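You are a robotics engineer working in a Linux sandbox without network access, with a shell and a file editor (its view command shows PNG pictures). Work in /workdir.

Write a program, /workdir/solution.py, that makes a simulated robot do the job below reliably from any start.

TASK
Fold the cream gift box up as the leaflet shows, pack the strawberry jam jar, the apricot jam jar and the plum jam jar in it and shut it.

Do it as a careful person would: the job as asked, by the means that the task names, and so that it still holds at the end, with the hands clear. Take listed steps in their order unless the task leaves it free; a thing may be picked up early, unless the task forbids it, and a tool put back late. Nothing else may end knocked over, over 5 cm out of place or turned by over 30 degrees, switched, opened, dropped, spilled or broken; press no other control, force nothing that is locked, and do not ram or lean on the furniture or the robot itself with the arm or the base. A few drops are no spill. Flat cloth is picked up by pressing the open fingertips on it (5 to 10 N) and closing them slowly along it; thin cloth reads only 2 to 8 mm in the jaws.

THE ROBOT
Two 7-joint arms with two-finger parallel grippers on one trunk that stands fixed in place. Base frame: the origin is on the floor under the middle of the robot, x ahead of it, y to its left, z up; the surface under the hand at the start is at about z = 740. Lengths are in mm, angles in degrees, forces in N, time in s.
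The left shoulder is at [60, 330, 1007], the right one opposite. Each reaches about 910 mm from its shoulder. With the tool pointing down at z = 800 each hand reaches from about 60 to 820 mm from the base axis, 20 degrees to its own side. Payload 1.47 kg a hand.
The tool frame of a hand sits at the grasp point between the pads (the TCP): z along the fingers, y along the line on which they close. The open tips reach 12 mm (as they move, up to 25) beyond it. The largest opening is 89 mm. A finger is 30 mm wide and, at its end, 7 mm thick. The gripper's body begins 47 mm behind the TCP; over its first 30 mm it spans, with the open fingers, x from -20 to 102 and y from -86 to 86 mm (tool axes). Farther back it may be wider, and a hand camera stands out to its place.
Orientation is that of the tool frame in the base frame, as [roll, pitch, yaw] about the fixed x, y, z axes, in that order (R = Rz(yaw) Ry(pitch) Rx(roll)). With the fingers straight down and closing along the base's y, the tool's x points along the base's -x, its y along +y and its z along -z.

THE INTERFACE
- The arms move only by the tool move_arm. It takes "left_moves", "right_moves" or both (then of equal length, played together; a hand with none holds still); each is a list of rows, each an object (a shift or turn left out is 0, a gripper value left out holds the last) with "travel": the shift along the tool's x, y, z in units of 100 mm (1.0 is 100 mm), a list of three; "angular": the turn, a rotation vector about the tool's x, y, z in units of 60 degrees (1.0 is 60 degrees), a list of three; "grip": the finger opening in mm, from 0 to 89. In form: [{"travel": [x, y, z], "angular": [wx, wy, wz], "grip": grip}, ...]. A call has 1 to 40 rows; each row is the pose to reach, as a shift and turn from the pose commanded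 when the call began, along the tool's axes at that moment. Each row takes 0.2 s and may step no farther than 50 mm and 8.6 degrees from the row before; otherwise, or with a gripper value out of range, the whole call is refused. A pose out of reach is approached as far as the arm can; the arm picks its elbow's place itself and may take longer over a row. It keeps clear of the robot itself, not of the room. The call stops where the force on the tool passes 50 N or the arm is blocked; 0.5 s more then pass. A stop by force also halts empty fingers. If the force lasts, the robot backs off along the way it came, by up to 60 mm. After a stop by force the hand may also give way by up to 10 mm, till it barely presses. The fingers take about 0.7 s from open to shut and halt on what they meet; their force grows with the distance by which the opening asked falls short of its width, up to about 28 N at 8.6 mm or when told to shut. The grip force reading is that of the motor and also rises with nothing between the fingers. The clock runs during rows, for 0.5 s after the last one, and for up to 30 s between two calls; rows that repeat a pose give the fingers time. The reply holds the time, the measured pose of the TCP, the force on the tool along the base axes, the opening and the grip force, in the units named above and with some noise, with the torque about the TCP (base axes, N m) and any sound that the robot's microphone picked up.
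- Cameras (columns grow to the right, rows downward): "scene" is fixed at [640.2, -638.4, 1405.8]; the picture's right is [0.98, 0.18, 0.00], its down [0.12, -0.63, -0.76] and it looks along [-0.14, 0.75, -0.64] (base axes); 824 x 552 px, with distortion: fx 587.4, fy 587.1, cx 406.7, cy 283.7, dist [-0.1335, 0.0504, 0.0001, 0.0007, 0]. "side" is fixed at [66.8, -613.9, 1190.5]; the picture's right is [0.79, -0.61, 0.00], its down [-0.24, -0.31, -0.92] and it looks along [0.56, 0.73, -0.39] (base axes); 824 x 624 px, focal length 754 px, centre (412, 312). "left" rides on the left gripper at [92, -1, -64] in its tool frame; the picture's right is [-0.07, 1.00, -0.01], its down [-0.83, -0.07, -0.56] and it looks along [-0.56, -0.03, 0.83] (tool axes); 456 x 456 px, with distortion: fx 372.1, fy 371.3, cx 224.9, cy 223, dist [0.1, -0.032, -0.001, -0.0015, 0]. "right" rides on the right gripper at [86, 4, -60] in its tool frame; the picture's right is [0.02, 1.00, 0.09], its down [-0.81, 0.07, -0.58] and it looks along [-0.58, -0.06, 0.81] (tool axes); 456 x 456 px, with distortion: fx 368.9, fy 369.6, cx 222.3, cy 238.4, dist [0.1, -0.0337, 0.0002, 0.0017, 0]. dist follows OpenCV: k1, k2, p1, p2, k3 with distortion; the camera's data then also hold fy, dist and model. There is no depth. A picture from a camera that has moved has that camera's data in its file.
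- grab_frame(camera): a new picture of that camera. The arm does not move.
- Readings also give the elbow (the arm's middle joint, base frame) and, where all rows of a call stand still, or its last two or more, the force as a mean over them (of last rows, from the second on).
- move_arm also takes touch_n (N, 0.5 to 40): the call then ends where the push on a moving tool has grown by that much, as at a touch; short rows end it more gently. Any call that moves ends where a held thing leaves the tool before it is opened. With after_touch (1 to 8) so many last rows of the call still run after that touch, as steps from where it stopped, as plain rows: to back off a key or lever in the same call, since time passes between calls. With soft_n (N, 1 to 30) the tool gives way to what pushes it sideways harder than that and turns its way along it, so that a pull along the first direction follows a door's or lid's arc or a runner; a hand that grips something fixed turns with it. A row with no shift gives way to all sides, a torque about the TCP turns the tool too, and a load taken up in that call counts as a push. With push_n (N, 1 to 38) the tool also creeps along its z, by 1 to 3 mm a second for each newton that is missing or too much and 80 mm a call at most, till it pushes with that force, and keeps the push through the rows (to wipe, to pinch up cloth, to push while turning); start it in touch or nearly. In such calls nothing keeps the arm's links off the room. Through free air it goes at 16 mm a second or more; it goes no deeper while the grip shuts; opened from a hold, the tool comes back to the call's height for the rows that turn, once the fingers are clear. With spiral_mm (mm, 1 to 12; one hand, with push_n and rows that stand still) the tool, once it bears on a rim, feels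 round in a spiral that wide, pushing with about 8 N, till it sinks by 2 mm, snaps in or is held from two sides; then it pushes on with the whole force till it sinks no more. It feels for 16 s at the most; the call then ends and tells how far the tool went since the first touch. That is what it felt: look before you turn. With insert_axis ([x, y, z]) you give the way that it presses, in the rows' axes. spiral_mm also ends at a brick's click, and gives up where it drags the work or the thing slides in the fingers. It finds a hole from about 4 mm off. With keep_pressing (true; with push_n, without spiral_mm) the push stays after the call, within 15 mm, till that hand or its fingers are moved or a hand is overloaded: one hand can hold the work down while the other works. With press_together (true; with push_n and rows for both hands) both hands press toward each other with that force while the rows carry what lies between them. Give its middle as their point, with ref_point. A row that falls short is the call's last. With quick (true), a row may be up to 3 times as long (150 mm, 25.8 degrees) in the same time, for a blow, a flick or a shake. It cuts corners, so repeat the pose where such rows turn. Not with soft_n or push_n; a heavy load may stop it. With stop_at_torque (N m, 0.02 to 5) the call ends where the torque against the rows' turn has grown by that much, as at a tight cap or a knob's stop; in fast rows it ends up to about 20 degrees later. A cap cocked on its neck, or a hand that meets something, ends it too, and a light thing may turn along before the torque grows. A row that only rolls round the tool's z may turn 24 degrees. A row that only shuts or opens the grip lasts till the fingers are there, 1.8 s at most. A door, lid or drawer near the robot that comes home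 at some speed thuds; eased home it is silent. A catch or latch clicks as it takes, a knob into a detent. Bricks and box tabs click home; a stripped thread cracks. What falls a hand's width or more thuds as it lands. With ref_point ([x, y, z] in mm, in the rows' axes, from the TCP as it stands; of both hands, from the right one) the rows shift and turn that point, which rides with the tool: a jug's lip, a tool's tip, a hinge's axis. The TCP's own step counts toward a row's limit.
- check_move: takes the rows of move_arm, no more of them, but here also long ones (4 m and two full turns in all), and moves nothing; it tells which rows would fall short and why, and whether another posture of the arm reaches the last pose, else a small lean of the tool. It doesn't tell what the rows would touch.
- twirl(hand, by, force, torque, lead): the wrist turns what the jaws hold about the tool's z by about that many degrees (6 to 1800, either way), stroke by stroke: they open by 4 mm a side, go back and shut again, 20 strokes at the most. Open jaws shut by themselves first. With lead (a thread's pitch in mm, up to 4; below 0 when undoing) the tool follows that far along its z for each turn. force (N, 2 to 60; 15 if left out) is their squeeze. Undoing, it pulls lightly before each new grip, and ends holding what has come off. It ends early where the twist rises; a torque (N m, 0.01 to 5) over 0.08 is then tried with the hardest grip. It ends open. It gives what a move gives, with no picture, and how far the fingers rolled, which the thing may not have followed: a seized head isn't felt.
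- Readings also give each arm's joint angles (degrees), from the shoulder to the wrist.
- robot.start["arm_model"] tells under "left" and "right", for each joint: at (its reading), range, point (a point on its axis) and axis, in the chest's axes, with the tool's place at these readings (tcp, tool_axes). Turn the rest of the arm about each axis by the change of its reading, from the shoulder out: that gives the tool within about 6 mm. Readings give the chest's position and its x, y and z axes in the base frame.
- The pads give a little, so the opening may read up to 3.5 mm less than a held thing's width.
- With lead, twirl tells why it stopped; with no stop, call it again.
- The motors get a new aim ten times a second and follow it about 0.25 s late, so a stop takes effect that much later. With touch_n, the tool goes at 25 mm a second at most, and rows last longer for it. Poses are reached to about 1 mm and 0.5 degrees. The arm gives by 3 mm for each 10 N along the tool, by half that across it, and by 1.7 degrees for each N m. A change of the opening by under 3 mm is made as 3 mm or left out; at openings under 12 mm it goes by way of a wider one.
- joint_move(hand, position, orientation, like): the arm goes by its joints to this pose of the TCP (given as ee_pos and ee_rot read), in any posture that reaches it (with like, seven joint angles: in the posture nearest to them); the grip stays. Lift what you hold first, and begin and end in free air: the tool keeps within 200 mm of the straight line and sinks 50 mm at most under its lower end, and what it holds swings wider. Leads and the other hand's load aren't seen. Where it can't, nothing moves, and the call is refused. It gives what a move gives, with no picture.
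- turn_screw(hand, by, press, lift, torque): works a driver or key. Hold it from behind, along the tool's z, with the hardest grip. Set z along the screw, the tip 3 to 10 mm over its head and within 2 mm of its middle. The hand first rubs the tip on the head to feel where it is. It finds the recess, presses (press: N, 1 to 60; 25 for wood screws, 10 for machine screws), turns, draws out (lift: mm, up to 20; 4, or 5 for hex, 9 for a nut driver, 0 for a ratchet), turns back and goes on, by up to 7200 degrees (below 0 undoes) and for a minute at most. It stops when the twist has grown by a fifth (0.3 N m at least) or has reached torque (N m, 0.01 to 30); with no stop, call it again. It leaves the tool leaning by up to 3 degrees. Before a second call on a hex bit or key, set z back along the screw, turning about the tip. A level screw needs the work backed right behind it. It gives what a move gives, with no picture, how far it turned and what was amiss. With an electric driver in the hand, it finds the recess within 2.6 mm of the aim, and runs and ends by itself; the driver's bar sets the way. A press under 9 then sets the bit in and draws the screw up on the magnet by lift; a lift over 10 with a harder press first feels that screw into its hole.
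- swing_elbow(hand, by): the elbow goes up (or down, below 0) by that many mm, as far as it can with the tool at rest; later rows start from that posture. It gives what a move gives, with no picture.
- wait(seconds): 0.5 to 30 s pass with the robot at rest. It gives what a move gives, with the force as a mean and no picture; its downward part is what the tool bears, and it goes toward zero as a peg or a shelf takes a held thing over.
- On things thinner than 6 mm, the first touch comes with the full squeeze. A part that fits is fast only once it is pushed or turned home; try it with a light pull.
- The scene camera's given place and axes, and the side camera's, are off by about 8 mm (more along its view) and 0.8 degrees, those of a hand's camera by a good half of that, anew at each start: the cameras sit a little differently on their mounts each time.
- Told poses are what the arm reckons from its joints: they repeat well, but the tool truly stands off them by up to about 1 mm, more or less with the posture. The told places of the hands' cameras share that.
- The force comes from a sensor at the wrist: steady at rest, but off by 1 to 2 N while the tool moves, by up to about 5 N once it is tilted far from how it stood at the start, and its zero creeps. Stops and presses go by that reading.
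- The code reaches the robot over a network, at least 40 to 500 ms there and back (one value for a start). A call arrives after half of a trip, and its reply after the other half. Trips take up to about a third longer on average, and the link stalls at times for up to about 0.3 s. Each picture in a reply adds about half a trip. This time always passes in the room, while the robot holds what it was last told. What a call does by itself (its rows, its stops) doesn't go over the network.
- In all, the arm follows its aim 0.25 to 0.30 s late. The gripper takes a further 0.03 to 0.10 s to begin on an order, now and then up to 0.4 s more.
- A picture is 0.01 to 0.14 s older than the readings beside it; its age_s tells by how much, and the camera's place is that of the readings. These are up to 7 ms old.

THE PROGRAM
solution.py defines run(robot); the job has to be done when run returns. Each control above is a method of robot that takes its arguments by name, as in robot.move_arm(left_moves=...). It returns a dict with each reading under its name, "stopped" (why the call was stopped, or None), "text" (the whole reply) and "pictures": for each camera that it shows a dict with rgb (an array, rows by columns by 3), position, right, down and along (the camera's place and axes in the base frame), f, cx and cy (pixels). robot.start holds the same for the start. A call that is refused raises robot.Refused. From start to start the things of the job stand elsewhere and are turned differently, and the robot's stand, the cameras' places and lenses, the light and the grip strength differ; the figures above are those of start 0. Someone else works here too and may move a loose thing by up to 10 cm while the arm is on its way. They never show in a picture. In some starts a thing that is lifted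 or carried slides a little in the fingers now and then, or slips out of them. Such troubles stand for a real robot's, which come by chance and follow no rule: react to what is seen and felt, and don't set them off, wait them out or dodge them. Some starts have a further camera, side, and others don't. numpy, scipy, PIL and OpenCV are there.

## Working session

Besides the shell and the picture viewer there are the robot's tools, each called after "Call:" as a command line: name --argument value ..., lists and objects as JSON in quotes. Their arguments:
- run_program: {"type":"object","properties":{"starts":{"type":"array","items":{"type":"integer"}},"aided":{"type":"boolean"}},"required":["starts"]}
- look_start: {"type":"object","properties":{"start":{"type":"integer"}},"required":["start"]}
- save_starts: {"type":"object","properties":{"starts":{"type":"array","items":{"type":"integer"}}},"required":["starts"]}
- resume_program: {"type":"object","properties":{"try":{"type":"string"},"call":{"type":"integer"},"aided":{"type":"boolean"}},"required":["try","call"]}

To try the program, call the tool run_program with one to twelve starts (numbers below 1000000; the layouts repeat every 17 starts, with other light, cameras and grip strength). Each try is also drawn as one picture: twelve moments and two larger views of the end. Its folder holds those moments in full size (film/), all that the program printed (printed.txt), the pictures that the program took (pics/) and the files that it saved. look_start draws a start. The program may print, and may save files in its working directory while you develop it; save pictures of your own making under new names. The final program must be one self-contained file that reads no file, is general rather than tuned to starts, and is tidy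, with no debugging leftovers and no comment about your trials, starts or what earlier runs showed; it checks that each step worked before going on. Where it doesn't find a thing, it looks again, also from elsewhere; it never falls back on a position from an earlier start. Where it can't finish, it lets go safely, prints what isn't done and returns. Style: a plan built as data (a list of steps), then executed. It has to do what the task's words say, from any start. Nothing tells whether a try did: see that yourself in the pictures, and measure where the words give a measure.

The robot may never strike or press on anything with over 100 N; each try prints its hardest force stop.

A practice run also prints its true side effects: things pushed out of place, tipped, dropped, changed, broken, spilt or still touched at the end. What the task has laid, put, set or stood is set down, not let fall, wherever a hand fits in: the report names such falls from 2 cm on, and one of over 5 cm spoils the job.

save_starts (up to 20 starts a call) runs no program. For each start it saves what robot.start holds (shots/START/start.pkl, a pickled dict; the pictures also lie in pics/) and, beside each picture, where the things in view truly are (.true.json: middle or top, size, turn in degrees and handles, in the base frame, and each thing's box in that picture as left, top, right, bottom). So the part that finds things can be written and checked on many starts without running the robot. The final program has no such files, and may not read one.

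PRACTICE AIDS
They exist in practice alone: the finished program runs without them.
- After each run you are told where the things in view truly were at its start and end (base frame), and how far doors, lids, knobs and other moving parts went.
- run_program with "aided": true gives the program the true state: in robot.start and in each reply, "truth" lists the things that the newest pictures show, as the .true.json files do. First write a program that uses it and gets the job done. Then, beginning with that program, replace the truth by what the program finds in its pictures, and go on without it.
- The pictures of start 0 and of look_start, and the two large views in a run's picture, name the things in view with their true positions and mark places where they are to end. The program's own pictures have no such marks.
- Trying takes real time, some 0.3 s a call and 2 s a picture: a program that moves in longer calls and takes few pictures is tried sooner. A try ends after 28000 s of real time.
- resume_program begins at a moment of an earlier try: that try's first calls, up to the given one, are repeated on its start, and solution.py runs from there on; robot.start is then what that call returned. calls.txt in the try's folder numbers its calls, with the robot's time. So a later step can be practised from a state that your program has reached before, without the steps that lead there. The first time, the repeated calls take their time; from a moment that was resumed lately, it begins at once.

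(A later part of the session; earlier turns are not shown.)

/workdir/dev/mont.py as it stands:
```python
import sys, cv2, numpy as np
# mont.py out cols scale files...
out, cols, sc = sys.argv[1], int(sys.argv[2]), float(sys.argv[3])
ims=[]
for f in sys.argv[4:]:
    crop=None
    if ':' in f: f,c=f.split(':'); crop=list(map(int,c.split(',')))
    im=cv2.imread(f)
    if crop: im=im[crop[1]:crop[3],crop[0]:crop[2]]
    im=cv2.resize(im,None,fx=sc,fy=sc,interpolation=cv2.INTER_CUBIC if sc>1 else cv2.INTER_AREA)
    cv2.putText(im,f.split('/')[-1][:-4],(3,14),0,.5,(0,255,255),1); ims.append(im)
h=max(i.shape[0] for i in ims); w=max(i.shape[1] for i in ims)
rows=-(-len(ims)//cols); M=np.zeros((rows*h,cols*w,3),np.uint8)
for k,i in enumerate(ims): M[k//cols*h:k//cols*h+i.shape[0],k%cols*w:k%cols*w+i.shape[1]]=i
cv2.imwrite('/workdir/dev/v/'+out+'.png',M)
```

```bash
cd /workdir && cat src/g_fold.py
```

```text
# ---------------------------------------------------------------- steps: folding
# A crease springs back to about half of the angle that it was bent to, so each one is overbent.

FRONT, BACK = -1, 1
END_NAME = {FRONT: "front", BACK: "back"}
# For raising a wall: the hand's first tilt toward it, how far it is swung, and how far the ear flattens meanwhile.
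WALL_SWING = {FRONT: (12, 57, 15), BACK: (28, 65, 0)}
PAD = 16
ARM_STIFFNESS = 2.2
LID_HINGE = vec(57.5, 59.3)
LID_PRESS_X = -35


def view_from_side(hands):
    hands.fly((200, 0, 110), FROM_SIDE, 60)


def view_from_front(hands):
    hands.fly((180, -80, 110), down(-100), 60)


def view_from_above(hands):
    job = hands.job
    job.travel({name: hands.pose(name, ((200, -20, 190), down(-20), 89), job.work_place) for name in hands.names})


def view_wings(hands):
    hands.fly((150, 25, 175), lean(FROM_MIDDLE, 0, 45), 50)


def hold_down(hands, x, opening, force):
    axes, spot = lean(FROM_SIDE, 0, 22), (PAD, 0, 0)
    hands.stop_pressing(50)
    hands.fly((x, 0, 55), axes, opening, spot)
    hands.touch(vec(x, 0, CARD), axes, opening, spot)
    hands.press(force)
    hands.job.locate(hands.job.look())
    if np.linalg.norm(hands.tip(spot)[:2] - (x, 0)) > 8:
        raise Setback("the blank has moved")


def hold_inside(hands):
    """Nudge the lid back with the hand and press on the base between the raised walls."""
    hands.fly((60, -65, 85), FROM_SIDE, 30)
    hands.go([((60, -4, 85), FROM_SIDE, 30)], step=25)
    hands.touch(vec(60, -4, CARD), FROM_SIDE, 30)
    hands.press(22)


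def leave_hold(hands, out):
    hands.stop_pressing(90)
    hands.shift((out, -20, 0))
    view_from_front(hands)


def hold_side_wall(hands):
    axes = lean(FROM_FRONT, -90, hands.lean_needed((90, 0, 0), 8, 25))
    hands.fly((100, -30, 85), axes, 26)
    hands.go([(point, axes, 26) for point in ((89.8, -12, 75), (89.8, -8, 30))])
    hands.go([((89.8, -8, 30), axes)])
    hands.shift((0, 0, -2), step=1, rest=1)
    if hands.rig.pose(hands.name).opening < 6:
        raise Setback("the fingers missed the side wall")


def leave_side_wall(hands):
    hands.shift((0, 0, 2), 26, rest=3)
    hands.shift((0, -12, 60))
    Hands(hands.job, *HANDS).fly((250, -60, 170), down(-70), 60)


def rub_up_edge(hands, edge, path, force=7):
    """Push a pad against a cut edge that lies on the table and carry it up along a path of (in, up)."""
    def at(inward, up):
        return vec(edge[0] + PAD - inward, edge[1], up), FROM_SIDE

    hands.fly(*at(-9, 40))
    level = hands.touch(*at(-9, 0), otherwise=0.5) - 0.2
    unloaded, inward = hands.force()[0], force / ARM_STIFFNESS
    for _ in range(4):
        hands.go([at(inward, level)], step=3, rest=1)
        lacking = force - (hands.force()[0] - unloaded)
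        if abs(lacking) < 1.8:
            break
        inward += lacking / ARM_STIFFNESS
    hands.go([at(inward + more, level + up) for more, up in path], step=7, rest=1)
    hands.go([at(-12, path[-1][1]), at(-12, path[-1][1] + 20)], step=12)


def bend_ear(hands, end):
    path = [(51 - 51 * cosd(a) + 2.5 * sind(a), 51 * sind(a) + 2.5 * cosd(a) - 2.5) for a in np.linspace(0, 45, 8)[1:]]
    rub_up_edge(hands, (140, 78 * end), path)
    view_from_side(hands)


def bend_side(hands):
    rub_up_edge(hands, (212, 0), [(0.6, 10), (3, 21), (6.5, 32), (11.5, 42), (21, 52)])
    hands.fly((230, -80, 90), down(-100), 60)


def raise_wall(hands, end):
    """Get a finger under the bent ear, pinch it and swing its wall up."""
    tilt, top, flatten = WALL_SWING[end]
    axes = rot(EY, 45) @ lean(down(90 * end), 90 * end, tilt)
    grip = vec(107, 78 * end, 18.5)

    def under(point, opening=44):
        return point, axes, opening, (0, end * opening / 2, 0)

    def raised(by):
        on_ear = swung(grip, axes, (90, 0, CARD / 2), EY, flatten * by / top)
        return swung(*on_ear, (0, HALF_DEPTH * end, CARD / 2), end * EX, by)

    low = 8 + PAD * sind(tilt) * cosd(45)
    hands.fly(*under((150, 78 * end, 45)))
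    hands.go([under((145, 78 * end, low)), under((130, 78 * end, low))]
             + [under(grip + (1.5, 0, -1.5), opening) for opening in (44, 34, 24, 14, 6)] + [(grip, axes)],
             step=12, rest=3)
    if hands.rig.pose(hands.name).opening < 0.5:
        raise Setback("the fingers missed the ear")
    hands.go([raised(by) for by in np.linspace(5, top, 13)], rest=1)
    point, turned = raised(top / 2)
    hands.go([raised(top * share) for share in (0.87, 0.75, 0.62, 0.5)]
             + [(point, turned, 30)] * 3 + [(point - 50 * turned[:, 2], turned, 30)])
    hands.shift((20, 0, 30))
    view_from_side(hands)


def push_until_hard(hands, pushing, spot):
    """Fold a wall on inward until it lies almost on the base."""
    for angle in range(148, 190, 5):
        hands.go([pushing(angle)], step=3, rest=2)
        if np.linalg.norm(hands.force()) > 40 or hands.tip(spot)[2] < 13:
            return


def pad_on_flap(angle, length, overlap):
    """Where (out, up) from its hinge a pad's corner is that pushes a flap's rim to the angle."""
    if angle <= 90:
        return length * cosd(angle) + 1.5 * sind(angle), max(5, 1.5 + length * sind(angle) - overlap)
    return point_on_flap(angle, length - overlap)


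def point_on_flap(angle, radius):
    """A point (out, up) of a flap's outer face."""
    return radius * cosd(angle) + 1.5 * sind(angle), 1.5 + radius * sind(angle) - 1.5 * cosd(angle)


def crease_back_wall(hands):
    """Pull the lid upright by its rim, then slide down behind it and overbend the back wall."""
    spot = (PAD, 0, 0)

    def at(x, out, up, tilt, opening):
        return (x, HALF_DEPTH + out, up), lean(FROM_FRONT, 90, tilt), opening, spot

    def pulling(angle):
        return at(32, *pad_on_flap(angle, 218, 25), np.interp(angle, (30, 70, 90, 110), (-15, 0, 0, 15)), 30)

    def pushing(angle, radius=53, x=0, opening=0):
        return at(x, *point_on_flap(angle, radius), np.interp(angle, (122, 137, 160), (25, 18, 10)), opening)

    hands.fly((150, -20, 200), down(-110), 30)
    hands.fly(*at(32, 198, 165, -20, 30))
    hands.go([at(32, 211, 85, -15, 30)] + [pulling(angle) for angle in range(30, 111, 10)])
    hands.go([pushing(118, 130, 15, 30), pushing(120, 80), pushing(122), pushing(130), pushing(140)], step=20)
    push_until_hard(hands, pushing, spot)
    hands.go([pushing(150), pushing(135), pushing(125, 55), pushing(115, 130, 15), pulling(100), pulling(85),
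              at(32, 16, 235, 0, 30)], rest=2)
    hands.fly((60, -100, 235), FROM_FRONT, 60)


def crease_front_wall(hands):
    """Push the front wall up by its rim and overbend it."""
    spot, x, start = (-PAD, 0, 0), -24, min(hands.box["front wall"], 90)

    def pushing(angle, away=0):
        out, up = pad_on_flap(angle, WALL_HEIGHT, np.interp(angle, (20, 45, 90, 130), (16, 10, 7, 8)))
        return (x, -HALF_DEPTH - out - away, up), lean(FROM_FRONT, -90, np.interp(angle, (90, 130), (0, 20))), 0, spot

    hands.fly((x, -125, 90), FROM_FRONT, 0, spot)
    hands.go([pushing(start, 10)] + [pushing(angle) for angle in np.linspace(start, 140, 16)], step=15)
    push_until_hard(hands, pushing, spot)
    hands.go([pushing(angle) for angle in range(150, 74, -15)] + [((x, -80, 75), FROM_FRONT, 0, spot)], rest=2)
    hands.fly((150, -120, 110), FROM_FRONT, 60)


def fold_ear(hands, end):
    """Sweep the ear round its hinge from behind, and on until it lies almost against its wall."""
    outside = lean(FROM_FRONT, 0, 42)
    inside = lean(outside, -90, 14) if end == BACK else outside

    def at(x, inward, z=14, axes=outside):
        return (x, end * (57.5 - inward), z), axes

    hands.fly(*at(185, -60, 40))
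    hands.go([at(160, -60), at(113, -60)], step=25)
    hands.go([at(116, -50), at(126, -34), at(131, -16), at(129, 0), at(123, 13), at(113, 24, 15), at(97, 32, 17, inside),
              at(80, 41, 18, inside), at(64, 38, 18, inside), at(59, 29, 18, inside)], step=14, rest=1)
    hands.go([at(62, 38, 22, inside), at(66, 40, 78, inside), ((165, -20, 85), outside)], step=25)


def raise_side(hands):
    """Slip a finger under the bent side panel and swing it upright."""
    def at(x, z):
        return (x, -2, z), lean(FROM_FRONT, 0, 40), 24, (0, -12, 0)

    def raised(angle, radius=104):
        return at(SIDE_HINGE + radius * cosd(angle), 1.5 + radius * sind(angle))

    hands.fly(*at(226, 40))
    hands.go([at(224, 6.5), at(212, 6.5), at(200, 7)] + [raised(angle) for angle in range(10, 101, 10)], step=20)
    hands.go([raised(85), raised(70), raised(55), raised(50, 150)], step=30)
    hands.fly((205, -70, 130), down(-110), 60)


def astride(hands, inner, outer, z):
    """The fingers on either side of a side wall, with their inner faces at those X."""
    tilt = hands.lean_needed((60, 0, 0), 0, 15)
    return Tip(((inner + outer) / 2, -4, z + PAD * sind(tilt)), lean(FROM_FRONT, -90, tilt), outer - inner)


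def roll_over(hands):
    """Push the raised side upright and its inner wall on over the ears."""
    tilt = hands.lean_needed((60, 0, 0), 0, 15)

    def pushing(x, z, opening=56):
        axes = lean(down(np.interp(x, (90, 200), (-90, -115))), -90, tilt)
        return (x, -4, z), axes, opening, (0, opening / 2 + 5, 0)

    def raising(angle):
        return pushing(SIDE_HINGE + 102 * cosd(angle), 1.5 + 102 * sind(angle), np.interp(angle, (45, 85), (16, 56)))

    def rolling(outer, roll):
        top = WALL_HEIGHT * heading(outer)[:2] + WALL_TOP * heading(outer + roll / 2)[:2]
        return pushing(*(top + point_on_flap(outer + roll, 45) + (SIDE_HINGE, PAD * sind(tilt))))

    hands.fly(*pushing(215, 120, 16))
    hands.go([pushing(215, 55, 16)] + [raising(angle) for angle in range(32, 93, 10)] + [rolling(87, 30)], step=20)
    hands.go([rolling(85, roll) for roll in (45, 60, 75, 90)], step=7)


def catch_sprung_side(hands):
    """Push a side that was rolled before upright with one finger, and bring the other down on its inner wall."""
    def at(x, z, tilt):
        return (x, -4, z), lean(astride(hands, 0, 0, 0).axes, 0, tilt), 50, (0, -25, 0)

    hands.fly(*at(165, 70, 45))
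    hands.go([at(150, 46, 45), at(125, 46, 45), at(100, 50, 42), at(101, 52, 20)], step=10)


def roll_side(hands):
    """Roll the inner wall in, squeeze both walls together and press its tabs into their slots."""
    def go(places, **options):
        return hands.go([astride(hands, *place) for place in places], **options)

    rolled_before, clicks = hands.name in hands.job.rolled, hands.rig.clicks
    (catch_sprung_side if rolled_before else roll_over)(hands)
    hands.job.rolled.add(hands.name)
    if go([(51, 104, 61), (52, 102, 53), (53, 100, 46), (57, 98, 33), (60, 98, 25), (63, 98, 17)][rolled_before:],
          step=4, rest=1, touch_n=15):
        raise Setback("the inner wall jammed")
    go([(67, 97, 16), (71, 96, 17), (75, 95.5, 18), (79, 95, 19), (83, 95, 20), (89.8, 89.8, 20)], step=1, rest=4)
    if not 7 < hands.rig.pose(hands.name).opening < 13:
        raise Setback("the inner wall did not come down")
    go([(89.8, 89.8, z) for z in (6, 6, 6, 14)], step=1.5, rest=1)
    go([(84.5, 99, 14)] * 5 + [(78, 102, z) for z in (18, 18, 80, 80)] + [(88, 88, 75)] * 3)
    go([(87, 87, 66), (87, 87, 49)], step=2, rest=1)
    go([(87, 87, 80)])
    if hands.rig.clicks == clicks and not rolled_before:
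        raise Setback("the tabs did not click home")
    view_from_front(hands)


def bend_wings(hands):
    """Pinch the wings of the upright lid from above and turn them forward."""
    axes, grip = lean(FROM_MIDDLE, 0, 22), vec(116, 54, 128)

    def turned(angle):
        return swung(grip, axes, (WING_HINGE, 54, 0), -EZ, angle)

    hands.fly((230, -30, 210), axes, 30)
    hands.fly((150, 54, 200), axes, 30)
    hands.go([(grip, axes, 30)])
    hands.go([(grip, axes)])
    hands.go([turned(angle) for angle in range(8, 97, 8)])
    point, axes_at_rest = turned(50)
    hands.go([turned(angle) for angle in range(90, 49, -8)] + [(point, axes_at_rest, 30)] * 3
             + [(point - 45 * axes_at_rest[:, 2], axes_at_rest, 30)])
    view_wings(hands)


def crease_wings(hands):
    """Take each wing and the lid between the fingers and close the wing onto the lid."""
    axes = lean(FROM_MIDDLE, 0, 55)

    def at(x, front, back):
        return (x, front, 126), axes, back - front, (PAD, (front - back) / 2, 0)

    def closed(angle, radius, back):
        return at(82.5 + radius * cosd(angle), 56 - radius * sind(angle), back)

    hands.fly(*at(140, 25, 70))
    hands.go([at(125, 27, 70), closed(50, 38, 68), closed(75, 37, 68), closed(100, 35, 66)], step=10)
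    hands.go([closed(120, 35, 65), closed(140, 34, 63), closed(160, 33, 61), at(50, 52, 60)], step=6, rest=2)
    hands.go([closed(150, 33, 62), closed(120, 35, 66), closed(95, 40, 68), at(110, 14, 70), at(130, 14, 70)], step=15)
    view_wings(hands)


def on_flap(lid, flap, along):
    """A point (Y, Z) of the tuck flap's outer face, or with a flap angle of 0 and along below 0, of the lid's."""
    hinge = LID_HINGE + LID_LENGTH * heading(90 + lid)[:2]
    return hinge + along * heading(90 + lid + flap)[:2] + 1.5 * heading(lid + flap)[:2]


def bend_flap(hands):
    """Press on the tuck flap's edge, always toward the lid's hinge, and carry it forward and down."""
    def on_edge(flap, away):
        edge = on_flap(min(flap / 5, 12), flap, FLAP_LENGTH)
        slant = azimuth_of(edge - LID_HINGE)
        return vec(0, *edge + away * heading(slant)[:2]), lean(down(-110), -90, 0.8 * (slant - 90))

    start = hands.box["tuck flap"] if hands.box["tuck flap"] > 15 else 0
    hands.fly((150, -40, 245), down(-110))
    hands.go([on_edge(start, 20)])
    offset = hands.touch(*on_edge(start, -1)) - on_edge(start, 0)[0][2]
    hands.go([on_edge(flap, offset) for flap in np.linspace(start, 104, 8)[1:]], step=5, rest=1)
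    hands.go([on_edge(flap, offset) for flap in (90, 75, 60)] + [on_edge(55, 15)])
    hands.shift((0, 0, 30))
    hands.fly((110, 0, 240), FROM_SIDE, 50)


def behind_wall(x, y, z):
    return (x, y, z), lean(down(102), 12, 62), 0, (-PAD, 0, 0)


def back_the_box(hands):
    """Set the fingertips behind the back wall, so that it can't give way."""
    hands.fly(*behind_wall(115, 88, 70))
    hands.go([behind_wall(90, 80, 45), behind_wall(45, 72, 38)])
    hands.go([behind_wall(45, 55.5, 38)], step=3)


def leave_back(hands):
    hands.shift((0, 17, 0), step=10)
    hands.shift((70, 16, 40))
    hands.fly((200, 0, 170), FROM_SIDE, 60)


def tuck_in(hands):
    """With one finger on the flap and one on the lid, steer the flap in behind the front wall."""
    def steering(lid, flap, more=0):
        front = on_flap(lid, flap, 34)
        span = on_flap(lid, 0, -34) - heading(lid)[:2] - front
        tilt, opening = (azimuth_of(span), np.linalg.norm(span)) if azimuth_of(span) > 0 else (0, min(span[0], 50))
        return Tip(vec(LID_PRESS_X, front[0] + more, front[1]), lean(FROM_MIDDLE, -90, tilt), opening,
                   (0, -opening / 2, 0))

    first = steering(7, 56)
    hands.fly(*first._replace(point=first.point + 35 * EZ))
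    unloaded, give = hands.force()[1], 0
    hands.go([first, steering(23, 62), steering(38, 68)], step=8)
    for lid, flap in ((47, 80), (52, 95), (55, 107), (60, 112), (65, 113), (70, 111), (74, 104)):
        hands.go([steering(lid, flap, give)], step=5, rest=2)
        give = np.clip(1.6 * (unloaded - hands.force()[1]) / ARM_STIFFNESS, 0, 7)


def shut_lid(hands):
    def pressing(lid, tilt):
        return (LID_PRESS_X, *on_flap(lid, 0, -34)), lean(FROM_MIDDLE, -90, tilt), 48, (0, 24, 0)

    if hands.box["lid"] < 72:
        tuck_in(hands)
    else:
        hands.fly(*pressing(55, 20))
    for lid, tilt in ((76, 20), (80, 6), (86, -5), (91.5, -8)):
        hands.go([pressing(lid, tilt)], step=4, rest=1)
    hands.shift((0, 0, 40), step=10, rest=3)
    hands.shift((0, 0, 90))
    hands.fly((110, -70, 150), down(-100), 60)
```

```bash
cd /workdir && cat src/h_plan.py; cat dev/mk.py; cat dev/shim.py
```

```text
# ---------------------------------------------------------------- the plan

Step = namedtuple("Step", "name hands action arguments folds checks back", defaults=((), None, {}, 0))
Step.__doc__ = """An action of some hands. After a step with folds (panels and their usual angles) the box is
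found anew, and the panels in checks must lie in their ranges. A failed step is taken up again, back steps earlier."""

TRIES = 4


def end_wall_steps(end):
    wall, ear = f"{END_NAME[end]} wall", f"right {END_NAME[end]} ear"
    return [
        Step(f"bend the {ear} up", [RIGHT], bend_ear, [end], {ear: 19}, {ear: (12, 70)}),
        Step(f"raise the {wall}", [RIGHT], raise_wall, [end], {wall: 26, ear: 24}, {wall: (17, 80)}, back=1),
    ]


def overbend_step(end, action):
    wall = f"{END_NAME[end]} wall"
    ears = {f"{side} {END_NAME[end]} ear": -43 for side in HANDS}
    return Step(f"fold the {wall} upright", [RIGHT], action, [], {wall: 98, "lid": 0, **ears}, {wall: (84, 120)})


def side_steps(side):
    outer, top, inner = f"{side} outer wall", f"{side} wall top", f"{side} inner wall"
    ears = {end: f"{side} {END_NAME[end]} ear" for end in (FRONT, BACK)}
    return [Step(f"fold the {ear} in", [side], fold_ear, [end], {ear: 83}, {ear: (68, 115)}) for end, ear in ears.items()] + [
        Step(f"bend the {side} side up", [side], bend_side, [], {outer: 1, top: 10, inner: 2}, {top: (4, 60)}),
        Step(f"raise the {side} side", [side], raise_side, [], {outer: 40, top: 15, inner: 3}, {outer: (28, 80)}, back=1),
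        Step(f"roll the {inner} in", [side], roll_side, [],
             {outer: 90, top: 89, inner: 91, ears[FRONT]: 90, ears[BACK]: 90, "front wall": 89.5, "back wall": 89.5},
             {outer: (78, 112)}),
    ]


PLAN = [
    Step("find the blank and the jars", HANDS, survey),
    Step("set aside the jars that are in the way", HANDS, clear_jars),
    Step("slide the blank to the work place", [RIGHT], slide_blank, back=1),
    Step("measure the blank closely", HANDS, calibrate),
    Step("hold the base down", [LEFT], hold_down, [50, 72, 26], back=2),
    *end_wall_steps(BACK),
    *end_wall_steps(FRONT),
    Step("hold the left side down", [LEFT], hold_down, [184, 85, 28]),
    overbend_step(BACK, crease_back_wall),
    overbend_step(FRONT, crease_front_wall),
    Step("hold the base between the walls", [RIGHT], hold_inside),
    Step("let go of the left side", [LEFT], leave_hold, [0], {"back wall": 89}, {"back wall": (70, 110)}),
    *side_steps(LEFT),
    Step("hold the left wall", [LEFT], hold_side_wall),
    Step("let go of the base", [RIGHT], leave_hold, [130], {}),
    *side_steps(RIGHT),
    Step("let go of the left wall", [LEFT], leave_side_wall, [], {}),
    Step("pack the first jar", HANDS, pack_jar, [(0, 24)], {}),
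    Step("pack the second jar", HANDS, pack_jar, [(35, -16)], {}),
    Step("pack the third jar", HANDS, pack_jar, [(-35, -16)], {}),
    Step("bend the lid's wings", HANDS, bend_wings, [], {"left lid wing": 48, "right lid wing": 48},
         {"left lid wing": (25, 100), "right lid wing": (25, 100)}),
    Step("fold the lid's wings", HANDS, crease_wings, [], {"left lid wing": 91, "right lid wing": 91, "lid": 0},
         {"left lid wing": (80, 110), "right lid wing": (80, 110)}),
    Step("bend the tuck flap", [RIGHT], bend_flap, [], {"tuck flap": 55, "lid": 6}, {"tuck flap": (38, 90)}),
    Step("back the box", [LEFT], back_the_box, [], {}),
    Step("shut the lid", [RIGHT], shut_lid, [], {"lid": 90, "tuck flap": 89}, {"lid": (85, 100)}),
    Step("take the hands away", [LEFT], leave_back, [], {"lid": 90}, {"lid": (83, 100)}, back=2),
]


def faults(job, step):
    """Look at the box and list the step's folds that are not as they should be."""
    if step.folds is not None:
        views = job.look()
        job.locate(views, step.folds, step.checks)
        job.track_jars(views)
    return [f"the {panel} stands at {job.box[panel]:.0f} degrees"
            for panel, (low, high) in step.checks.items() if not low <= job.box[panel] <= high]


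def take_step(job, step):
    hands = Hands(job, *step.hands)
    step.action(hands, *step.arguments)
    if faults(job, step):
        view_from_above(hands)
        seen = faults(job, step)
        if seen:
            raise Setback(" and ".join(seen))


def recover(job, step):
    """Get the step's hands clear, renew the other hand's hold and see how the box stands now."""
    free = [hand for hand in step.hands if not (job.carry and job.carry.hand == hand)]
    if job.table:
        Hands(job, *free).back_off()
        for hand, force in list(job.presses.items()):
            Hands(job, hand).press(force)
        view_from_above(Hands(job, *free))
        faults(job, step._replace(folds=step.folds or {}))


def let_go(job):
    """Put back a jar that is still in the hand and take both hands off the box."""
    if job.carry:
        job.carry.set_aside(job.carry.jar.origin)
    for hand in HANDS:
        Hands(job, hand).back_off()


def attempt(action, job, *arguments):
    """Run an action and return what went wrong, or None."""
    try:
        action(job, *arguments)
    except (Setback, job.robot.Refused) as trouble:
        return trouble
    return None


def run(robot):
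    job, index, failures = Job(robot), 0, [0] * len(PLAN)
    while index < len(PLAN):
        step = PLAN[index]
        trouble = attempt(take_step, job, step)
        if trouble is None:
            index += 1
            continue
        print(f"Could not {step.name}: {trouble}.")
        failures[index] += 1
        if failures[index] == TRIES:
            attempt(let_go, job)
            print("Not done:", "; ".join(step.name for step in PLAN[index:]) + ".")
            return
        attempt(recover, job, step)
        index -= step.back
    print("The box is folded, packed and shut.")
"""mk.py [final] | [key=value ...] [resume=runs/X:step]"""
import sys, glob, pickle, base64, zlib, py_compile
src=''.join(open(f).read() for f in sorted(glob.glob('/workdir/src/[a-z]_*.py')))
if sys.argv[1:]!=['final']:
    cfg=dict(a.split('=') for a in sys.argv[1:]); res=None; extra=cfg.pop('extra',None)
    if 'resume' in cfg:
        d,st=cfg.pop('resume').split(':'); d=glob.glob(f'/workdir/runs/{d}*')[0]; S=pickle.load(open(d+'/state.pkl','rb'))
        n=int(st); print('resume',d,'call',n,'step',S['steps'][n][0])
        res=base64.b64encode(zlib.compress(pickle.dumps(dict(state=S['steps'][n],table=S['table'],start=S['start'],n=n)))).decode()
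    src+=f"\nCFG={ {k:int(v) for k,v in cfg.items()} }\nRESUME={res!r}\n"+open('/workdir/dev/shim.py').read()+(open(f'/workdir/dev/{extra}.py').read() if extra else '')
open('/workdir/solution.py','w').write(src); py_compile.compile('/workdir/solution.py',doraise=True)


# ======================= dev shim
import pickle, builtins, time, traceback, os
np.set_printoptions(precision=1, suppress=True, linewidth=220)
_log = open('log.txt', 'w'); _det = open('detail.txt', 'w')
def print(*a):
    builtins.print(*a, file=_log, flush=True); builtins.print(*a, file=_det, flush=True)
def short(k): return ''.join(w[0] for w in k.split())
class Spy:
    def __init__(s, robot):
        s.r = robot; s.start = robot.start; s.Refused = robot.Refused; s.n = 0; s.npic = 0; s.T = {}; s.fresh = {}; s.job = None; s.note(robot.start)
    def note(s, rep):
        tr = rep.get('truth') or []
        for t in tr['things'] if isinstance(tr, dict) else tr:
            s.T[t['name'].replace('cream gift box ', '')] = s.fresh[t['name'].replace('cream gift box ', '')] = t
    def box(s):
        T = s.fresh
        if 'cream gift box' not in T: return None
        t = T['cream gift box']; ys = [t['yaw']]
        for k, o in (('front wall', 180), ('back wall', 0), ('right outer wall', 90), ('left outer wall', -90), ('lid', 0)):
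            if k in T: ys.append(t['yaw'] + wrap(azimuth_of(T[k]['axis']) + o - t['yaw']))
        return Box(dict(x=t['centre'][0], y=t['centre'][1], z=(sum(t['foot_top_z']) + t['centre'][2]) / 3 - 1.5, yaw=np.mean(ys), tilt=t['tilt'], **{k: v['now'] for k, v in T.items() if 'now' in v and k in PANEL_INDEX}))
    def __getattr__(s, name):
        def call(**kw):
            rep = getattr(s.r, name)(**kw); s.n += 1
            if name == 'grab_frame': s.npic += 1; rep['pictures'][kw['camera']]['call'] = s.n
            else: s.fresh = {}
            s.note(rep)
            if name != 'grab_frame' and s.job:
                job = s.job; job.rig.reply = rep; out = f"  [{s.n}] {rep['time']:.0f}"
                for h in HANDS:
                    H = Hands(job, h); mv = '*' if h + '_moves' in kw else ' '
                    out += f" |{mv}{h[0]} {H.tip() if job.box else job.rig.pose(h).position} F{H.force() if job.box else ''} g{rep[h + '_grip_width']}"
                b = s.box()
                if b: out += ' ' + ' '.join(f"{short(k)}={v:.0f}" for k, v in sorted(b.state.items()) if k in PANEL_INDEX and abs(v) > 1.5) + ' @%d,%d,%d/%.1f/%d' % (b['x'], b['y'], b['z'], b['yaw'], b['tilt'])
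                builtins.print(re.sub(' +', ' ', out), file=_det, flush=True)
                if name == 'joint_move': builtins.print('   JM', vec(*s.trace[-1][1][kw['hand']][0]) if s.trace else '', vec(*rep[kw['hand'] + '_joint angles']), file=_det)
                if rep['left_elbow'][1] > 350 and 'left_moves' in kw: print('   !! elbow', s.n, rep['left_elbow'])
                if any(rep[h + '_joint angles'][5] < 3 and h + '_moves' in kw for h in HANDS): print('   !! J6', s.n)
                s.trace.append((s.n, {h: (rep[h + '_joint angles'], rep[h + '_elbow'], rep[h + '_ee_pos'], rep[h + '_ee_rot'], rep[h + '_grip_width']) for h in HANDS}))
                for k, v in rep.items():
                    if not k.startswith(('left_', 'right_', 'chest', 'text', 'time', 'truth', 'pictures', 'arm_model', 'stopped in row', 'stops so far'))  and (k, str(v)) not in s.said and 'joints allow' not in k and v:
                        if 'so far' in k: s.said.add((k, str(v)))
                        if 'blocked' in str(v): print('   joints', rep['left_joint angles'], rep['left_elbow'], rep['right_joint angles'])
                        quiet = k == 'stopped' and ('changed by as' in v or 'held thing' in v)
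                        builtins.print('   !!', s.n, k, v, file=_det, flush=True) if quiet else print('   !!', s.n, k[:150], str(v)[:150])
            return rep
        return call
    trace = []; said = set()
_locate = Job.locate; LOCS = []
def pose4(b): return vec(b['x'], b['y'], b['z'], b['yaw'])
def compare(job, keys=()):
    t = job.robot.box(); b = job.box
    out = ' '.join(f"{short(k)}={b[k]:.0f}" + (f"({t[k]:.0f})" if t and k in t.state else '') for k in PANEL_INDEX if k in keys or t and k in t.state and abs(t[k] - b[k]) > 5)
    return (f"err{wrap(pose4(b) - pose4(t))} " if t else f"{pose4(b)} ") + out
def locate(self, views, expected=None, unsure=(), **kw):
    prior = self.box.state; t0 = time.time(); _locate(self, views, expected, unsure, **kw); t = self.robot.box(); n, a = agreement(self.box, views)
    LOCS.append(dict(step=self.stepname, prior=prior, expected=expected, unsure=list(unsure), truth=t and t.state, got=self.box.state, views=[(v.camera, v.picture.get('call'), v.spheres, v.mount.copy()) for v in views]))
    pickle.dump(LOCS, open('locs.pkl', 'wb'))
    print(re.sub(' +', ' ', f"     loc {n} {a:.2f} {compare(self, unsure)}"))
    if CFG.get('truth') and t: self.box = self.box.changed({k: v for k, v in t.state.items() if k in unsure and abs(v - self.box[k]) > 6 or k in ('x', 'y', 'yaw') and abs(wrap(v - self.box[k])) > 2})
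    if CFG.get('truth'): self.box = self.box.changed({k: expected[k] for k in unsure if not (t and k in t.state) and abs(self.box[k] - expected[k]) > 12})
Job.locate = locate
_track = Job.track_jars
def track(self, views):
    old = list(self.jars); _track(self, views)
    for a, b in zip(old, self.jars):
        if a is not b: print('   JAR moved', a.origin[:2].round(), b.origin[:2].round(), [t['centre'][:2] for k, t in self.robot.T.items() if 'jam jar' in k])
Job.track_jars = track
PLAN0 = list(PLAN); _take = take_step; SAVED = {}
def take_step(job, step):
    i = [s is step for s in PLAN0].index(True); job.stepname = step.name
    SAVED[job.robot.n] = (i, dict(box=job.box and job.box.state, work=job.work_place and job.work_place.state, jars=[j.state for j in job.jars], packed=[j.state for j in job.packed], presses=dict(job.presses), rolled=set(job.rolled), mounts={k: v.copy() for k, v in job.mounts.items()}, aim={h: tuple(p) for h, p in job.rig.aim.items()}))
    pickle.dump(dict(steps=SAVED, table=job.table and job.table.__dict__, start={k: v for k, v in job.start0.items() if k in ('arm_model', 'chest position')}, trace=Spy.trace), open('state.pkl', 'wb'))
    if i >= CFG.get('stop', 99): raise SystemExit
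    print(f"{i} [{job.robot.n}] t={job.rig.reply['time']:.0f} {step.name}")
    try: _take(job, step)
    except Setback as e:
        print('   SETBACK', str(e)[:200])
        if CFG.get('halt'): job.look(); raise SystemExit
        raise
    if step.action in (survey, calibrate): print('    ', compare(job), 'work', pose4(job.work_place), 'jars', *[j.origin[:2].round() for j in job.jars])
_init = Job.__init__
def init(self, robot):
    global FIRST
    spy = Spy(robot); self.start0 = robot.start
    if RESUME:
        import base64, zlib
        R = pickle.loads(zlib.decompress(base64.b64decode(RESUME))); i, S = R['state']; self.start0 = R['start']
        spy.start = {**robot.start, **R['start'], 'pictures': S['mounts']}
        if 'left_ee_pos' not in robot.start: spy.start = {**robot.wait(seconds=.5), **R['start'], 'pictures': S['mounts']}; R['n'] += 1
        _init(self, spy); spy.n = R['n']
        self.mounts = S['mounts']; self.box = Box(S['box']); self.work_place = Box(S['work']); self.jars = [Jar(j) for j in S['jars']]; self.packed = [Jar(j) for j in S['packed']]; self.presses = S['presses']; self.rolled = S.get('rolled', set())
        self.table = Table.__new__(Table); self.table.__dict__.update(R['table']); self.rig.aim = {h: Pose(*p) for h, p in S['aim'].items()}
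        del PLAN[:CFG.get('first', i)]
    else: _init(self, spy)
    spy.job = self
Job.__init__ = init
_run = run
def run(robot):
    try: _run(robot); print('END')
    except SystemExit: print('HALT')
    except Exception: print(traceback.format_exc()[-1200:])
    S = pickle.load(open('state.pkl', 'rb')); S['trace'] = Spy.trace; pickle.dump(S, open('state.pkl', 'wb'))
```

```bash
cd /workdir && cat dev/kin.py; cat dev/t9.py; cat dev/t12.py; cat dev/sm.py
```

```text
"""kinematic dry run of PLAN for given work places"""
from off import *
import off
np.set_printoptions(precision=0)
def track(K,j,p,R):
    j=j.copy(); free=[0,1,3,4,5,6]
    for _ in range(12):
        tcp,tool,pts,sp=K.forward(j)
        e=np.r_[p-tcp,300*Rotation.from_matrix(R@tool.T).as_rotvec()]
        if np.linalg.norm(e)<.5: break
        J=np.vstack([np.cross(sp,tcp-pts).T,300*sp.T])[:,free]
        s=np.degrees(np.linalg.solve(J.T@J+30*np.eye(6),J.T@e)); j[free]+=s*min(1,15/np.abs(s).max())
    return j,np.linalg.norm(e),pts
def balls(pts,p,R,g):
    B=[(*q,48) for q in np.linspace(pts[3],pts[4],5)]+[(*q,50) for q in np.linspace(pts[4],pts[6],3)]
    B+=[(*(p+R@vec(*a[:3])),a[3]) for a in ((0,0,-85,45),(90,0,-80,25),(0,g/2+25,-45,20),(0,-g/2-25,-45,20),(0,0,-247,45))]
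    return np.array(B)
class Sim:
    def __init__(s,st):
        s.start=st; s.K={h:Kinematics(st,h) for h in HANDS}; s.P={}; s.j={}; s.B={}; s.log=[]
        for h in HANDS:
            p,R=vec(500,-SIGN[h]*200,1060),down(SIGN[h]*-90); s.P[h]=(p,R,89); s.j[h]=s.K[h].inverse(p,R); s.B[h]=balls(s.K[h].forward(s.j[h])[2],p,R,89)
        s.start={**st,**s.rep()}
    def rep(s):
        r={'stopped':None}
        for h in HANDS:
            p,R,g=s.P[h]; r.update({h+'_ee_pos':p,h+'_ee_rot':Rotation.from_matrix(R).as_euler('xyz',degrees=True),h+'_grip_width':max(g,9),h+'_joint angles':s.j[h],h+'_force':np.zeros(3)})
        return r
    def wait(s,**k): return s.rep()
    def move_arm(s,**k):
        hs=[h for h in HANDS if h+'_moves' in k]; P0=dict(s.P)
        for i in range(len(k[hs[0]+'_moves'])):
            for h in hs:
                r=k[h+'_moves'][i]; p0,R0,_=P0[h]; p=p0+R0@vec(*r['travel'])*100; R=R0@Rotation.from_rotvec(vec(*r['angular'])*60,degrees=True).as_matrix()
                s.P[h]=(p,R,r['grip']); s.j[h],e,pts=track(s.K[h],s.j[h],p,R); s.B[h]=balls(pts,p,R,r['grip']); w=p-247*R[:,2]-s.K[h].shoulder
                a,b=s.B[LEFT],s.B[RIGHT]; gap=(np.linalg.norm(a[:,None,:3]-b[:,:3],axis=2)-a[:,None,3]-b[:,3]).min()
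                s.log.append((h,*s.j[h],e,np.linalg.norm(pts[4]-s.K[h].shoulder)+e,np.linalg.norm((pts[4]-s.K[h].shoulder)[:2]),gap))
        return s.rep()
def touch(self,point,axes,opening=0,spot=(0,0,0),**k): self.go([(point,axes,opening,spot)]); return point[2]
Job.travel=lambda s,goals,load=None:s.rig.travel(goals,load is not None); Rig.tend_posture=lambda *a:None
Hands.touch=touch; Job.look=lambda *a,**k:[]; Job.find_jar_again=lambda s,j,v:j; Carry.holds=lambda s:True
Job.locate=lambda s,v,e=None,*a,**k:setattr(s,'box',s.box.changed(e or {}))
def dry(work,first=3,only=None,table=None,jars=None,box=None):
    sim=Sim(startof(0)); job=Job(sim); job.box=job.work_place=Box(dict(zip(('x','y','z','yaw'),work))); out={}
    if table: job.table,job.jars,job.box=table,list(jars),box
    for i,st in enumerate(PLAN):
        if i<first or st.action is pack_jar and not table or only and i not in only: continue
        sim.log=[]
        try: st.action(Hands(job,*st.hands),*st.arguments)
        except Setback as e: "click" in str(e) or print(i,e)
        job.locate([],st.folds)
        for h in HANDS:
            L=np.array([l[1:] for l in sim.log if l[0]==h])
            if len(L): out[i,h]=dict(j5=np.abs(L[:,4]).max(),j6=-L[:,5].min(),j7=np.abs(L[:,6]).max(),far=L[:,8].max(),near=-L[:,9].min(),gap=-L[:,10].min(),L=L)
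            sim.j[h]=sim.K[h].inverse(*sim.P[h][:2]); job.rig.reply=sim.rep()
    return out
LIM=dict(j5=150,j6=-12,j7=170,far=640,near=-150,gap=-15)
def report(res,everything=False):
    for key in sorted({k for r in res.values() for k in r}):
        t=''
        for q,lim in LIM.items():
            bad=sorted([(r[key][q],n) for n,r in res.items() if key in r and r[key][q]>lim],reverse=True)
            if bad: t+=f' {q}:'+','.join(f'{v*np.sign(lim):.0f}@{n}' for v,n in bad[:5])+(f'+{len(bad)-5}' if len(bad)>5 else '')
        if t: print(key[0],key[1][0],PLAN[key[0]].action.__name__,t)
if __name__=='__main__':
    W=pickle.load(open('/workdir/dev/work.pkl','rb')); only=[int(a) for a in sys.argv[1:]]
    report({i:dry(w,only=only) for i,w in W.items() if i in (0,1,2,5,7,10,12,13,14,15,16)})
from off import *
class J: nearer_hand=Job.nearer_hand; rolled=()
def build(i):
    V,M=startviews(i); TT=truthof(i); T=truebox(TT); st=startof(i)
    for c in M: aim_camera(T,V,c)
    b=fit(T,V,dict(x=.1,y=.1,z=.03,yaw=.3),list(M),(14,10,8,5,3,2,2,2))
    jars=[Jar(dict(x=t['centre'][0],y=t['centre'][1],z=t['foot_top_z'][1],width=t['size'][0])) for n,t in TT.items() if 'jar' in n and 'goal' not in n]
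    j=J(); j.box=b; j.jars=jars; j.packed=[]; j.table=Table(V,b,jars); j.rig=Rig(FakeRobot(st),st); return j
if __name__=='__main__':
  ims=[]; s=.3; px=lambda p:(int((650-p[1])*s),int((1100-p[0])*s))
  for i in [int(a) for a in sys.argv[1:]] or range(17):
    j=build(i+17 if i in (0,) else i); j.work_place=w=choose_work_place(j)
    Y,X=np.meshgrid(np.arange(650,-750,-1/s),np.arange(1100,150,-1/s)); P=np.stack([X,Y,X*0],-1)
    im=np.zeros(X.shape+(3,),np.uint8); im[j.table.clearance(P)>0]=60; im[(j.table.clearance(P)>0)&(j.table.depth(P)>0)]=(60,90,120)
    for p in j.box.to_base(CUT_POINT): cv2.circle(im,px(p),0,(160,160,160))
    for p in w.to_base(CUT_POINT): cv2.circle(im,px(p),0,(255,255,255))
    for p,r in zip(w.to_base(ROOM),ROOM[:,2]): cv2.circle(im,px(p),int(r*s),(0,120,0))
    for q in j.jars: cv2.circle(im,px(q.origin),6,(0,0,255),-1)
    for k in range(5):
        sp=room_to_spare(j,np.array([q.origin for q in j.jars]))
        if sp.min()>25: break
        c=Carry(j,j.jars[sp.argmin()]); p=parking_place(j,c.jar,c.hand); o=c.jar.origin
        cv2.line(im,px(o),px(p),(0,255,255)); cv2.circle(im,px(p),6,(0,255,255))
        for e in (o,p): cv2.line(im,px(e),px(e+90*heading(c.best_azimuth(e))),(255,100,0))
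        c.update(c.jar.changed(dict(x=p[0],y=p[1])))
    print(i,pose4(w),k,*[np.linalg.norm(w.to_base(WRISTS[h])-j.rig.arms[h].shoulder,axis=1).round() for h in HANDS],round((ROOM[:,2]-j.table.clearance(w.to_base(ROOM))).max()),round(j.table.depth(w.to_base(FOOTING)).min()))
    cv2.putText(im,str(i),(5,20),0,.6,(0,255,255),2); ims.append(im)
  montage(ims,3)
from t9 import *
W={}; JJ={}
for i in range(17):
    j=build(i+17 if i in (0,8) else i); W[i]=pose4(choose_work_place(j)); JJ[i]=dict(table=j.table.__dict__,box=j.box.state,jars=[q.state for q in j.jars]); print(i,W[i].round(),round(azimuth_of(j.table.normal)),j.table.edge)
pickle.dump(W,open('/workdir/dev/work.pkl','wb')); pickle.dump(JJ,open('/workdir/dev/lay.pkl','wb'))
"""sm.py run : only the unusual lines of each log"""
import sys,glob,re
for d in sorted(glob.glob(f'/workdir/runs/{sys.argv[1]}'+('' if 'start' in sys.argv[1] else '*')),key=lambda d:int(d.split('start')[1])):
    print('==',d.split('/')[-1]); step=None; el=0; n=0
    for l in open(d+'/log.txt'):
        l=re.sub(' +',' ',l.rstrip()).replace('out of reach, approached as far as the arm can','OOR').replace('; the commanded pose is now the measured one','').replace('stopped stopped','').replace('(the readings are from after the stop)','').replace('the force on the tool passed its limit at','')
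        if re.match(r'\d+ \[',l): step=l; n=0; continue
        if '!! elbow' in l: el=max(el,float(l.split(',')[1])); continue
        if 'heard click' in l or l.startswith('Could not'): continue
        m=re.match(r' (?:loc \d+ ([\d.]+) )?err\[(.*?)\](.*)',l)
        if m:
            e=list(map(float,m[2].split()))
            if max(abs(e[0]),abs(e[1]))<2 and abs(e[3])<.9 and float(m[1] or 1)>.55 and all(abs(int(a)-int(b))<9 for a,b in re.findall(r'=(-?\d+)\((-?\d+)\)',m[3])): continue
        elif re.match(r' loc \d+ ([\d.]+)',l) and float(l.split()[2])>.55 or ' work [' in l: continue
        if step: print(step); step=None
        n+=1
        if n<5 or 'SETB' in l or not l.startswith(' '): print(l[:150])
    print('  elbow',el)
```

```bash
cd /workdir/dev && cat off.py | head -60; python3 t9.py 10 15 14; ls ../shots/10 ../shots/10/pics; sed -n 1,400p ../src/c_vision.py | grep -n "class Table" -A70
```

```text
"""offline helpers"""
import glob, json, pickle, time, sys, os
src=''.join(open(f).read() for f in sorted(glob.glob('/workdir/src/[a-z]_*.py')))
exec(compile(src,'all','exec'))
np.set_printoptions(precision=2,suppress=True,linewidth=200)
def loadpic(f):
    d=json.load(open(f[:-4]+'.json')); d['rgb']=cv2.imread(f)[:,:,::-1].copy(); return d
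class FakeRobot:
    def __init__(s,start): s.start=start
def startof(i): return pickle.load(open(f'/workdir/shots/{i}/start.pkl','rb'))
def truthof(i):
    T={}
    for f in glob.glob(f'/workdir/shots/{i}/pics/*.true.json'):
        d=json.load(open(f)); d=d['things'] if isinstance(d,dict) else d
        for t in d: T[t['name']]=t
    return T
def truebox(T):
    t=T['cream gift box']; ys=[]
    for k,o in (('front wall',180),('back wall',0),('right outer wall',90),('left outer wall',-90),('lid',0)):
        if 'cream gift box '+k in T:
            a=T['cream gift box '+k]['axis']; ys.append(t['yaw']+wrap(azimuth_of(a)+o-t['yaw']))
    s=dict(x=t['centre'][0],y=t['centre'][1],z=(sum(t['foot_top_z'])+t['centre'][2])/3-1.5,yaw=np.mean(ys+[t['yaw']]))
    s.update({k[15:]:v['now'] for k,v in T.items() if 'now' in v and k.startswith('cream')}); return Box(s)
def survey46(i):
    st=startof(i); rig=Rig(FakeRobot(st),st); mounts={c:np.zeros(6) for c in ('left','right','scene','side')}; V=[]
    poses=((340,200,180),(470,190,90),(480,190,0),(330,330,-90)); k=0
    for f in sorted(glob.glob(f'/workdir/runs/046_start{i}/pics/*.png')):
        c=f[:-4].split('_')[-1]
        if '000_' in f: rig.reply=st
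        else:
            x,y,az=poses[min(3,k//2)]; k+=1; r=dict(st)
            for h in HANDS:
                p,R=vec(x,-SIGN[h]*y,1060),down(az*SIGN[h]); r[h+'_ee_pos']=p; r[h+'_ee_rot']=Rotation.from_matrix(R).as_euler('xyz',degrees=True); r[h+'_joint angles']=rig.arms[h].inverse(p,R)
            rig.reply=r
        V.append(View(c,loadpic(f),robot_spheres(rig,c),mounts[c]))
    return V,mounts
def overlay(box,view,sc=1,window=3):
    im=cv2.resize(view.rgb[:,:,::-1].astype(np.uint8),None,fx=sc,fy=sc,interpolation=cv2.INTER_CUBIC); o=visible_outline(box,view)
    if len(o.index):
        off,cl=match_edges(view,o,window)
        for p,d,c in zip(o.pixels,off,cl): cv2.circle(im,tuple(np.round(((p+.5)*sc-.5)*8).astype(int).tolist()),8,(0,160,0) if abs(d)<1.5 and c>.3 else (0,0,255),-1,cv2.LINE_AA,3)
    return im
def montage(ims,cols,name='out',h=None):
    if h: ims=[cv2.resize(i,None,fx=h/i.shape[0],fy=h/i.shape[0],interpolation=cv2.INTER_AREA) for i in ims]
    rows=[ims[i:i+cols] for i in range(0,len(ims),cols)]
    W=max(sum(i.shape[1] for i in r) for r in rows); M=np.zeros((sum(max(i.shape[0] for i in r) for r in rows),W,3),np.uint8); y=0
    for r in rows:
        x=0
        for i in r: M[y:y+i.shape[0],x:x+i.shape[1]]=i; x+=i.shape[1]
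        y+=max(i.shape[0] for i in r)
    cv2.imwrite(f'/workdir/dev/v/{name}.png',M)
def pose4(b): return vec(b['x'],b['y'],b['z'],b['yaw'])
def startviews(i):
    st=startof(i); rig=Rig(FakeRobot(st),st); M={c:np.zeros(6) for c in st['pictures']}
    return [View(c,p,robot_spheres(rig,c),M[c]) for c,p in st['pictures'].items()],M
def picfiles(run):
    calls=[int(l.split()[0]) for l in open(run+'/calls.txt') if 'grab_frame' in l]
    fs=sorted(glob.glob(run+'/pics/*.png'),key=lambda f:int(os.path.basename(f).split('_')[0]))
    return dict(zip(calls[::-1],fs[::-1]))
def locs(run):
10 [ 607.5  -142.5   738.17 -106.  ] 4 [687. 632. 776. 787. 724. 542.] [755. 723. 596. 719. 361.] 26 1
15 [ 562.5  -242.5   747.83 -102.  ] 4 [706. 667. 747. 761. 716. 510.] [710. 715. 602. 660. 384.] 15 3
14 [507.5    2.5  737.17 -98.  ] 3 [515. 462. 610. 621. 556. 381.] [713. 659. 527. 692. 291.] 5 10
../shots/10:
pics
start.pkl

../shots/10/pics:
000_left.json
000_left.png
000_left.true.json
000_right.json
000_right.png
000_right.true.json
000_scene.json
000_scene.png
000_scene.true.json
000_side.json
000_side.png
000_side.true.json
272:class Table:
273-    """The bare part of the table's top, found by its colour beside the flat blank, and its front edge."""
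274-
275-    CELL, REACH = 5, 800
276-
277-    def __init__(self, views, box, jars):
278-        self.grid = grid = level_grid(box.origin, self.REACH, self.CELL)
279-        covered = box.hides(box.origin + 1e5 * EZ, grid.reshape(-1, 3), margin=8).reshape(grid.shape[:2])
280-        beside = ndimage.binary_dilation(covered, iterations=6) & ~covered
281-        wood = self._like_colour(views, beside) & ~covered
282-        for jar in jars:
283-            covered |= np.linalg.norm((grid - jar.origin)[..., :2], axis=2) < 45
284-        wood = ndimage.binary_opening(wood, iterations=2)
285-        parts, _ = ndimage.label(ndimage.binary_closing(wood | covered, iterations=1))
286-        bare = ndimage.binary_fill_holes(parts == parts[len(grid) // 2, len(grid) // 2])
287-        self.normal, self.edge = self._front_edge(grid[bare & wood])
288-        free = (bare | (self.depth(grid) < 25)) & (grid[..., 0] > ROBOT_FRONT)
289-        self.room = self.CELL * ndimage.distance_transform_edt(ndimage.binary_closing(free, iterations=6))
290-
291-    def _like_colour(self, views, reference):
292-        votes = np.zeros(reference.shape)
293-        for camera in {view.camera for view in views}:
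294-            tops = [top_view(view, self.grid) for view in views if view.camera == camera]
295-            tints = [np.log(cv2.GaussianBlur(rgb, (0, 0), 0.7) + 5) @ TINT for rgb, _ in tops]
296-            samples = np.vstack([tint[shown & reference] for tint, (_, shown) in zip(tints, tops)])
297-            if len(samples) > 100:
298-                for tint, (_, shown) in zip(tints, tops):
299-                    alike = np.linalg.norm(tint - np.median(samples, axis=0), axis=2) < 0.17
300-                    votes += shown * (alike - 0.45)
301-        return votes > 0
302-
303-    @staticmethod
304-    def _front_edge(cells):
305-        """The line that faces the robot and at which the cells begin most abruptly."""
306-        lines = []
307-        for azimuth in range(-70, 71):
308-            before = np.cumsum(np.histogram(cells @ heading(azimuth), 1000, (0, 1000))[0])
309-            rise = before[40:] - 3 * before[20:-20] + 2 * before[:-40]
310-            lines.append((rise.max(), azimuth, rise.argmax() + 20))
311-        _, azimuth, distance = max(lines)
312-        return heading(azimuth), distance - TABLE_RIM
313-
314-    def depth(self, points):
315-        """How far points lie behind the front edge."""
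316-        return points @ self.normal - self.edge
317-
318-    def clearance(self, points):
319-        """How far points lie from anything that stands on or by the table."""
320-        cells = np.round((points - self.grid[0, 0])[..., :2] / self.CELL).astype(int).clip(0, len(self.grid) - 1)
321-        return self.room[cells[..., 0], cells[..., 1]]
```

View /workdir/dev/v/out.png

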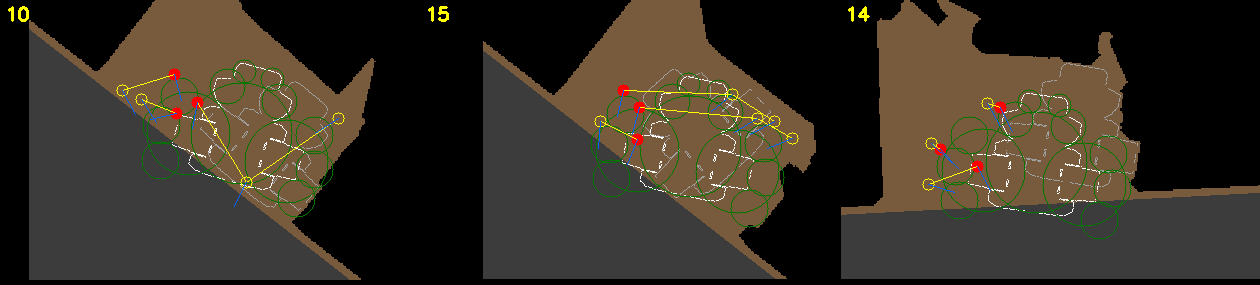

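```bash
cd /workdir && python3 dev/mont.py sc 2 0.8 shots/10/pics/000_scene.png shots/15/pics/000_scene.png; ls dev/v | head -30
```

```text
a.png
b.png
c.png
fit.pkl
lay.png
m.png
out.png
resid.npy
s1.png
s10.png
s12.png
s14.png
s15.png
s2.png
s7.png
s8.png
s9.png
sc.png
```

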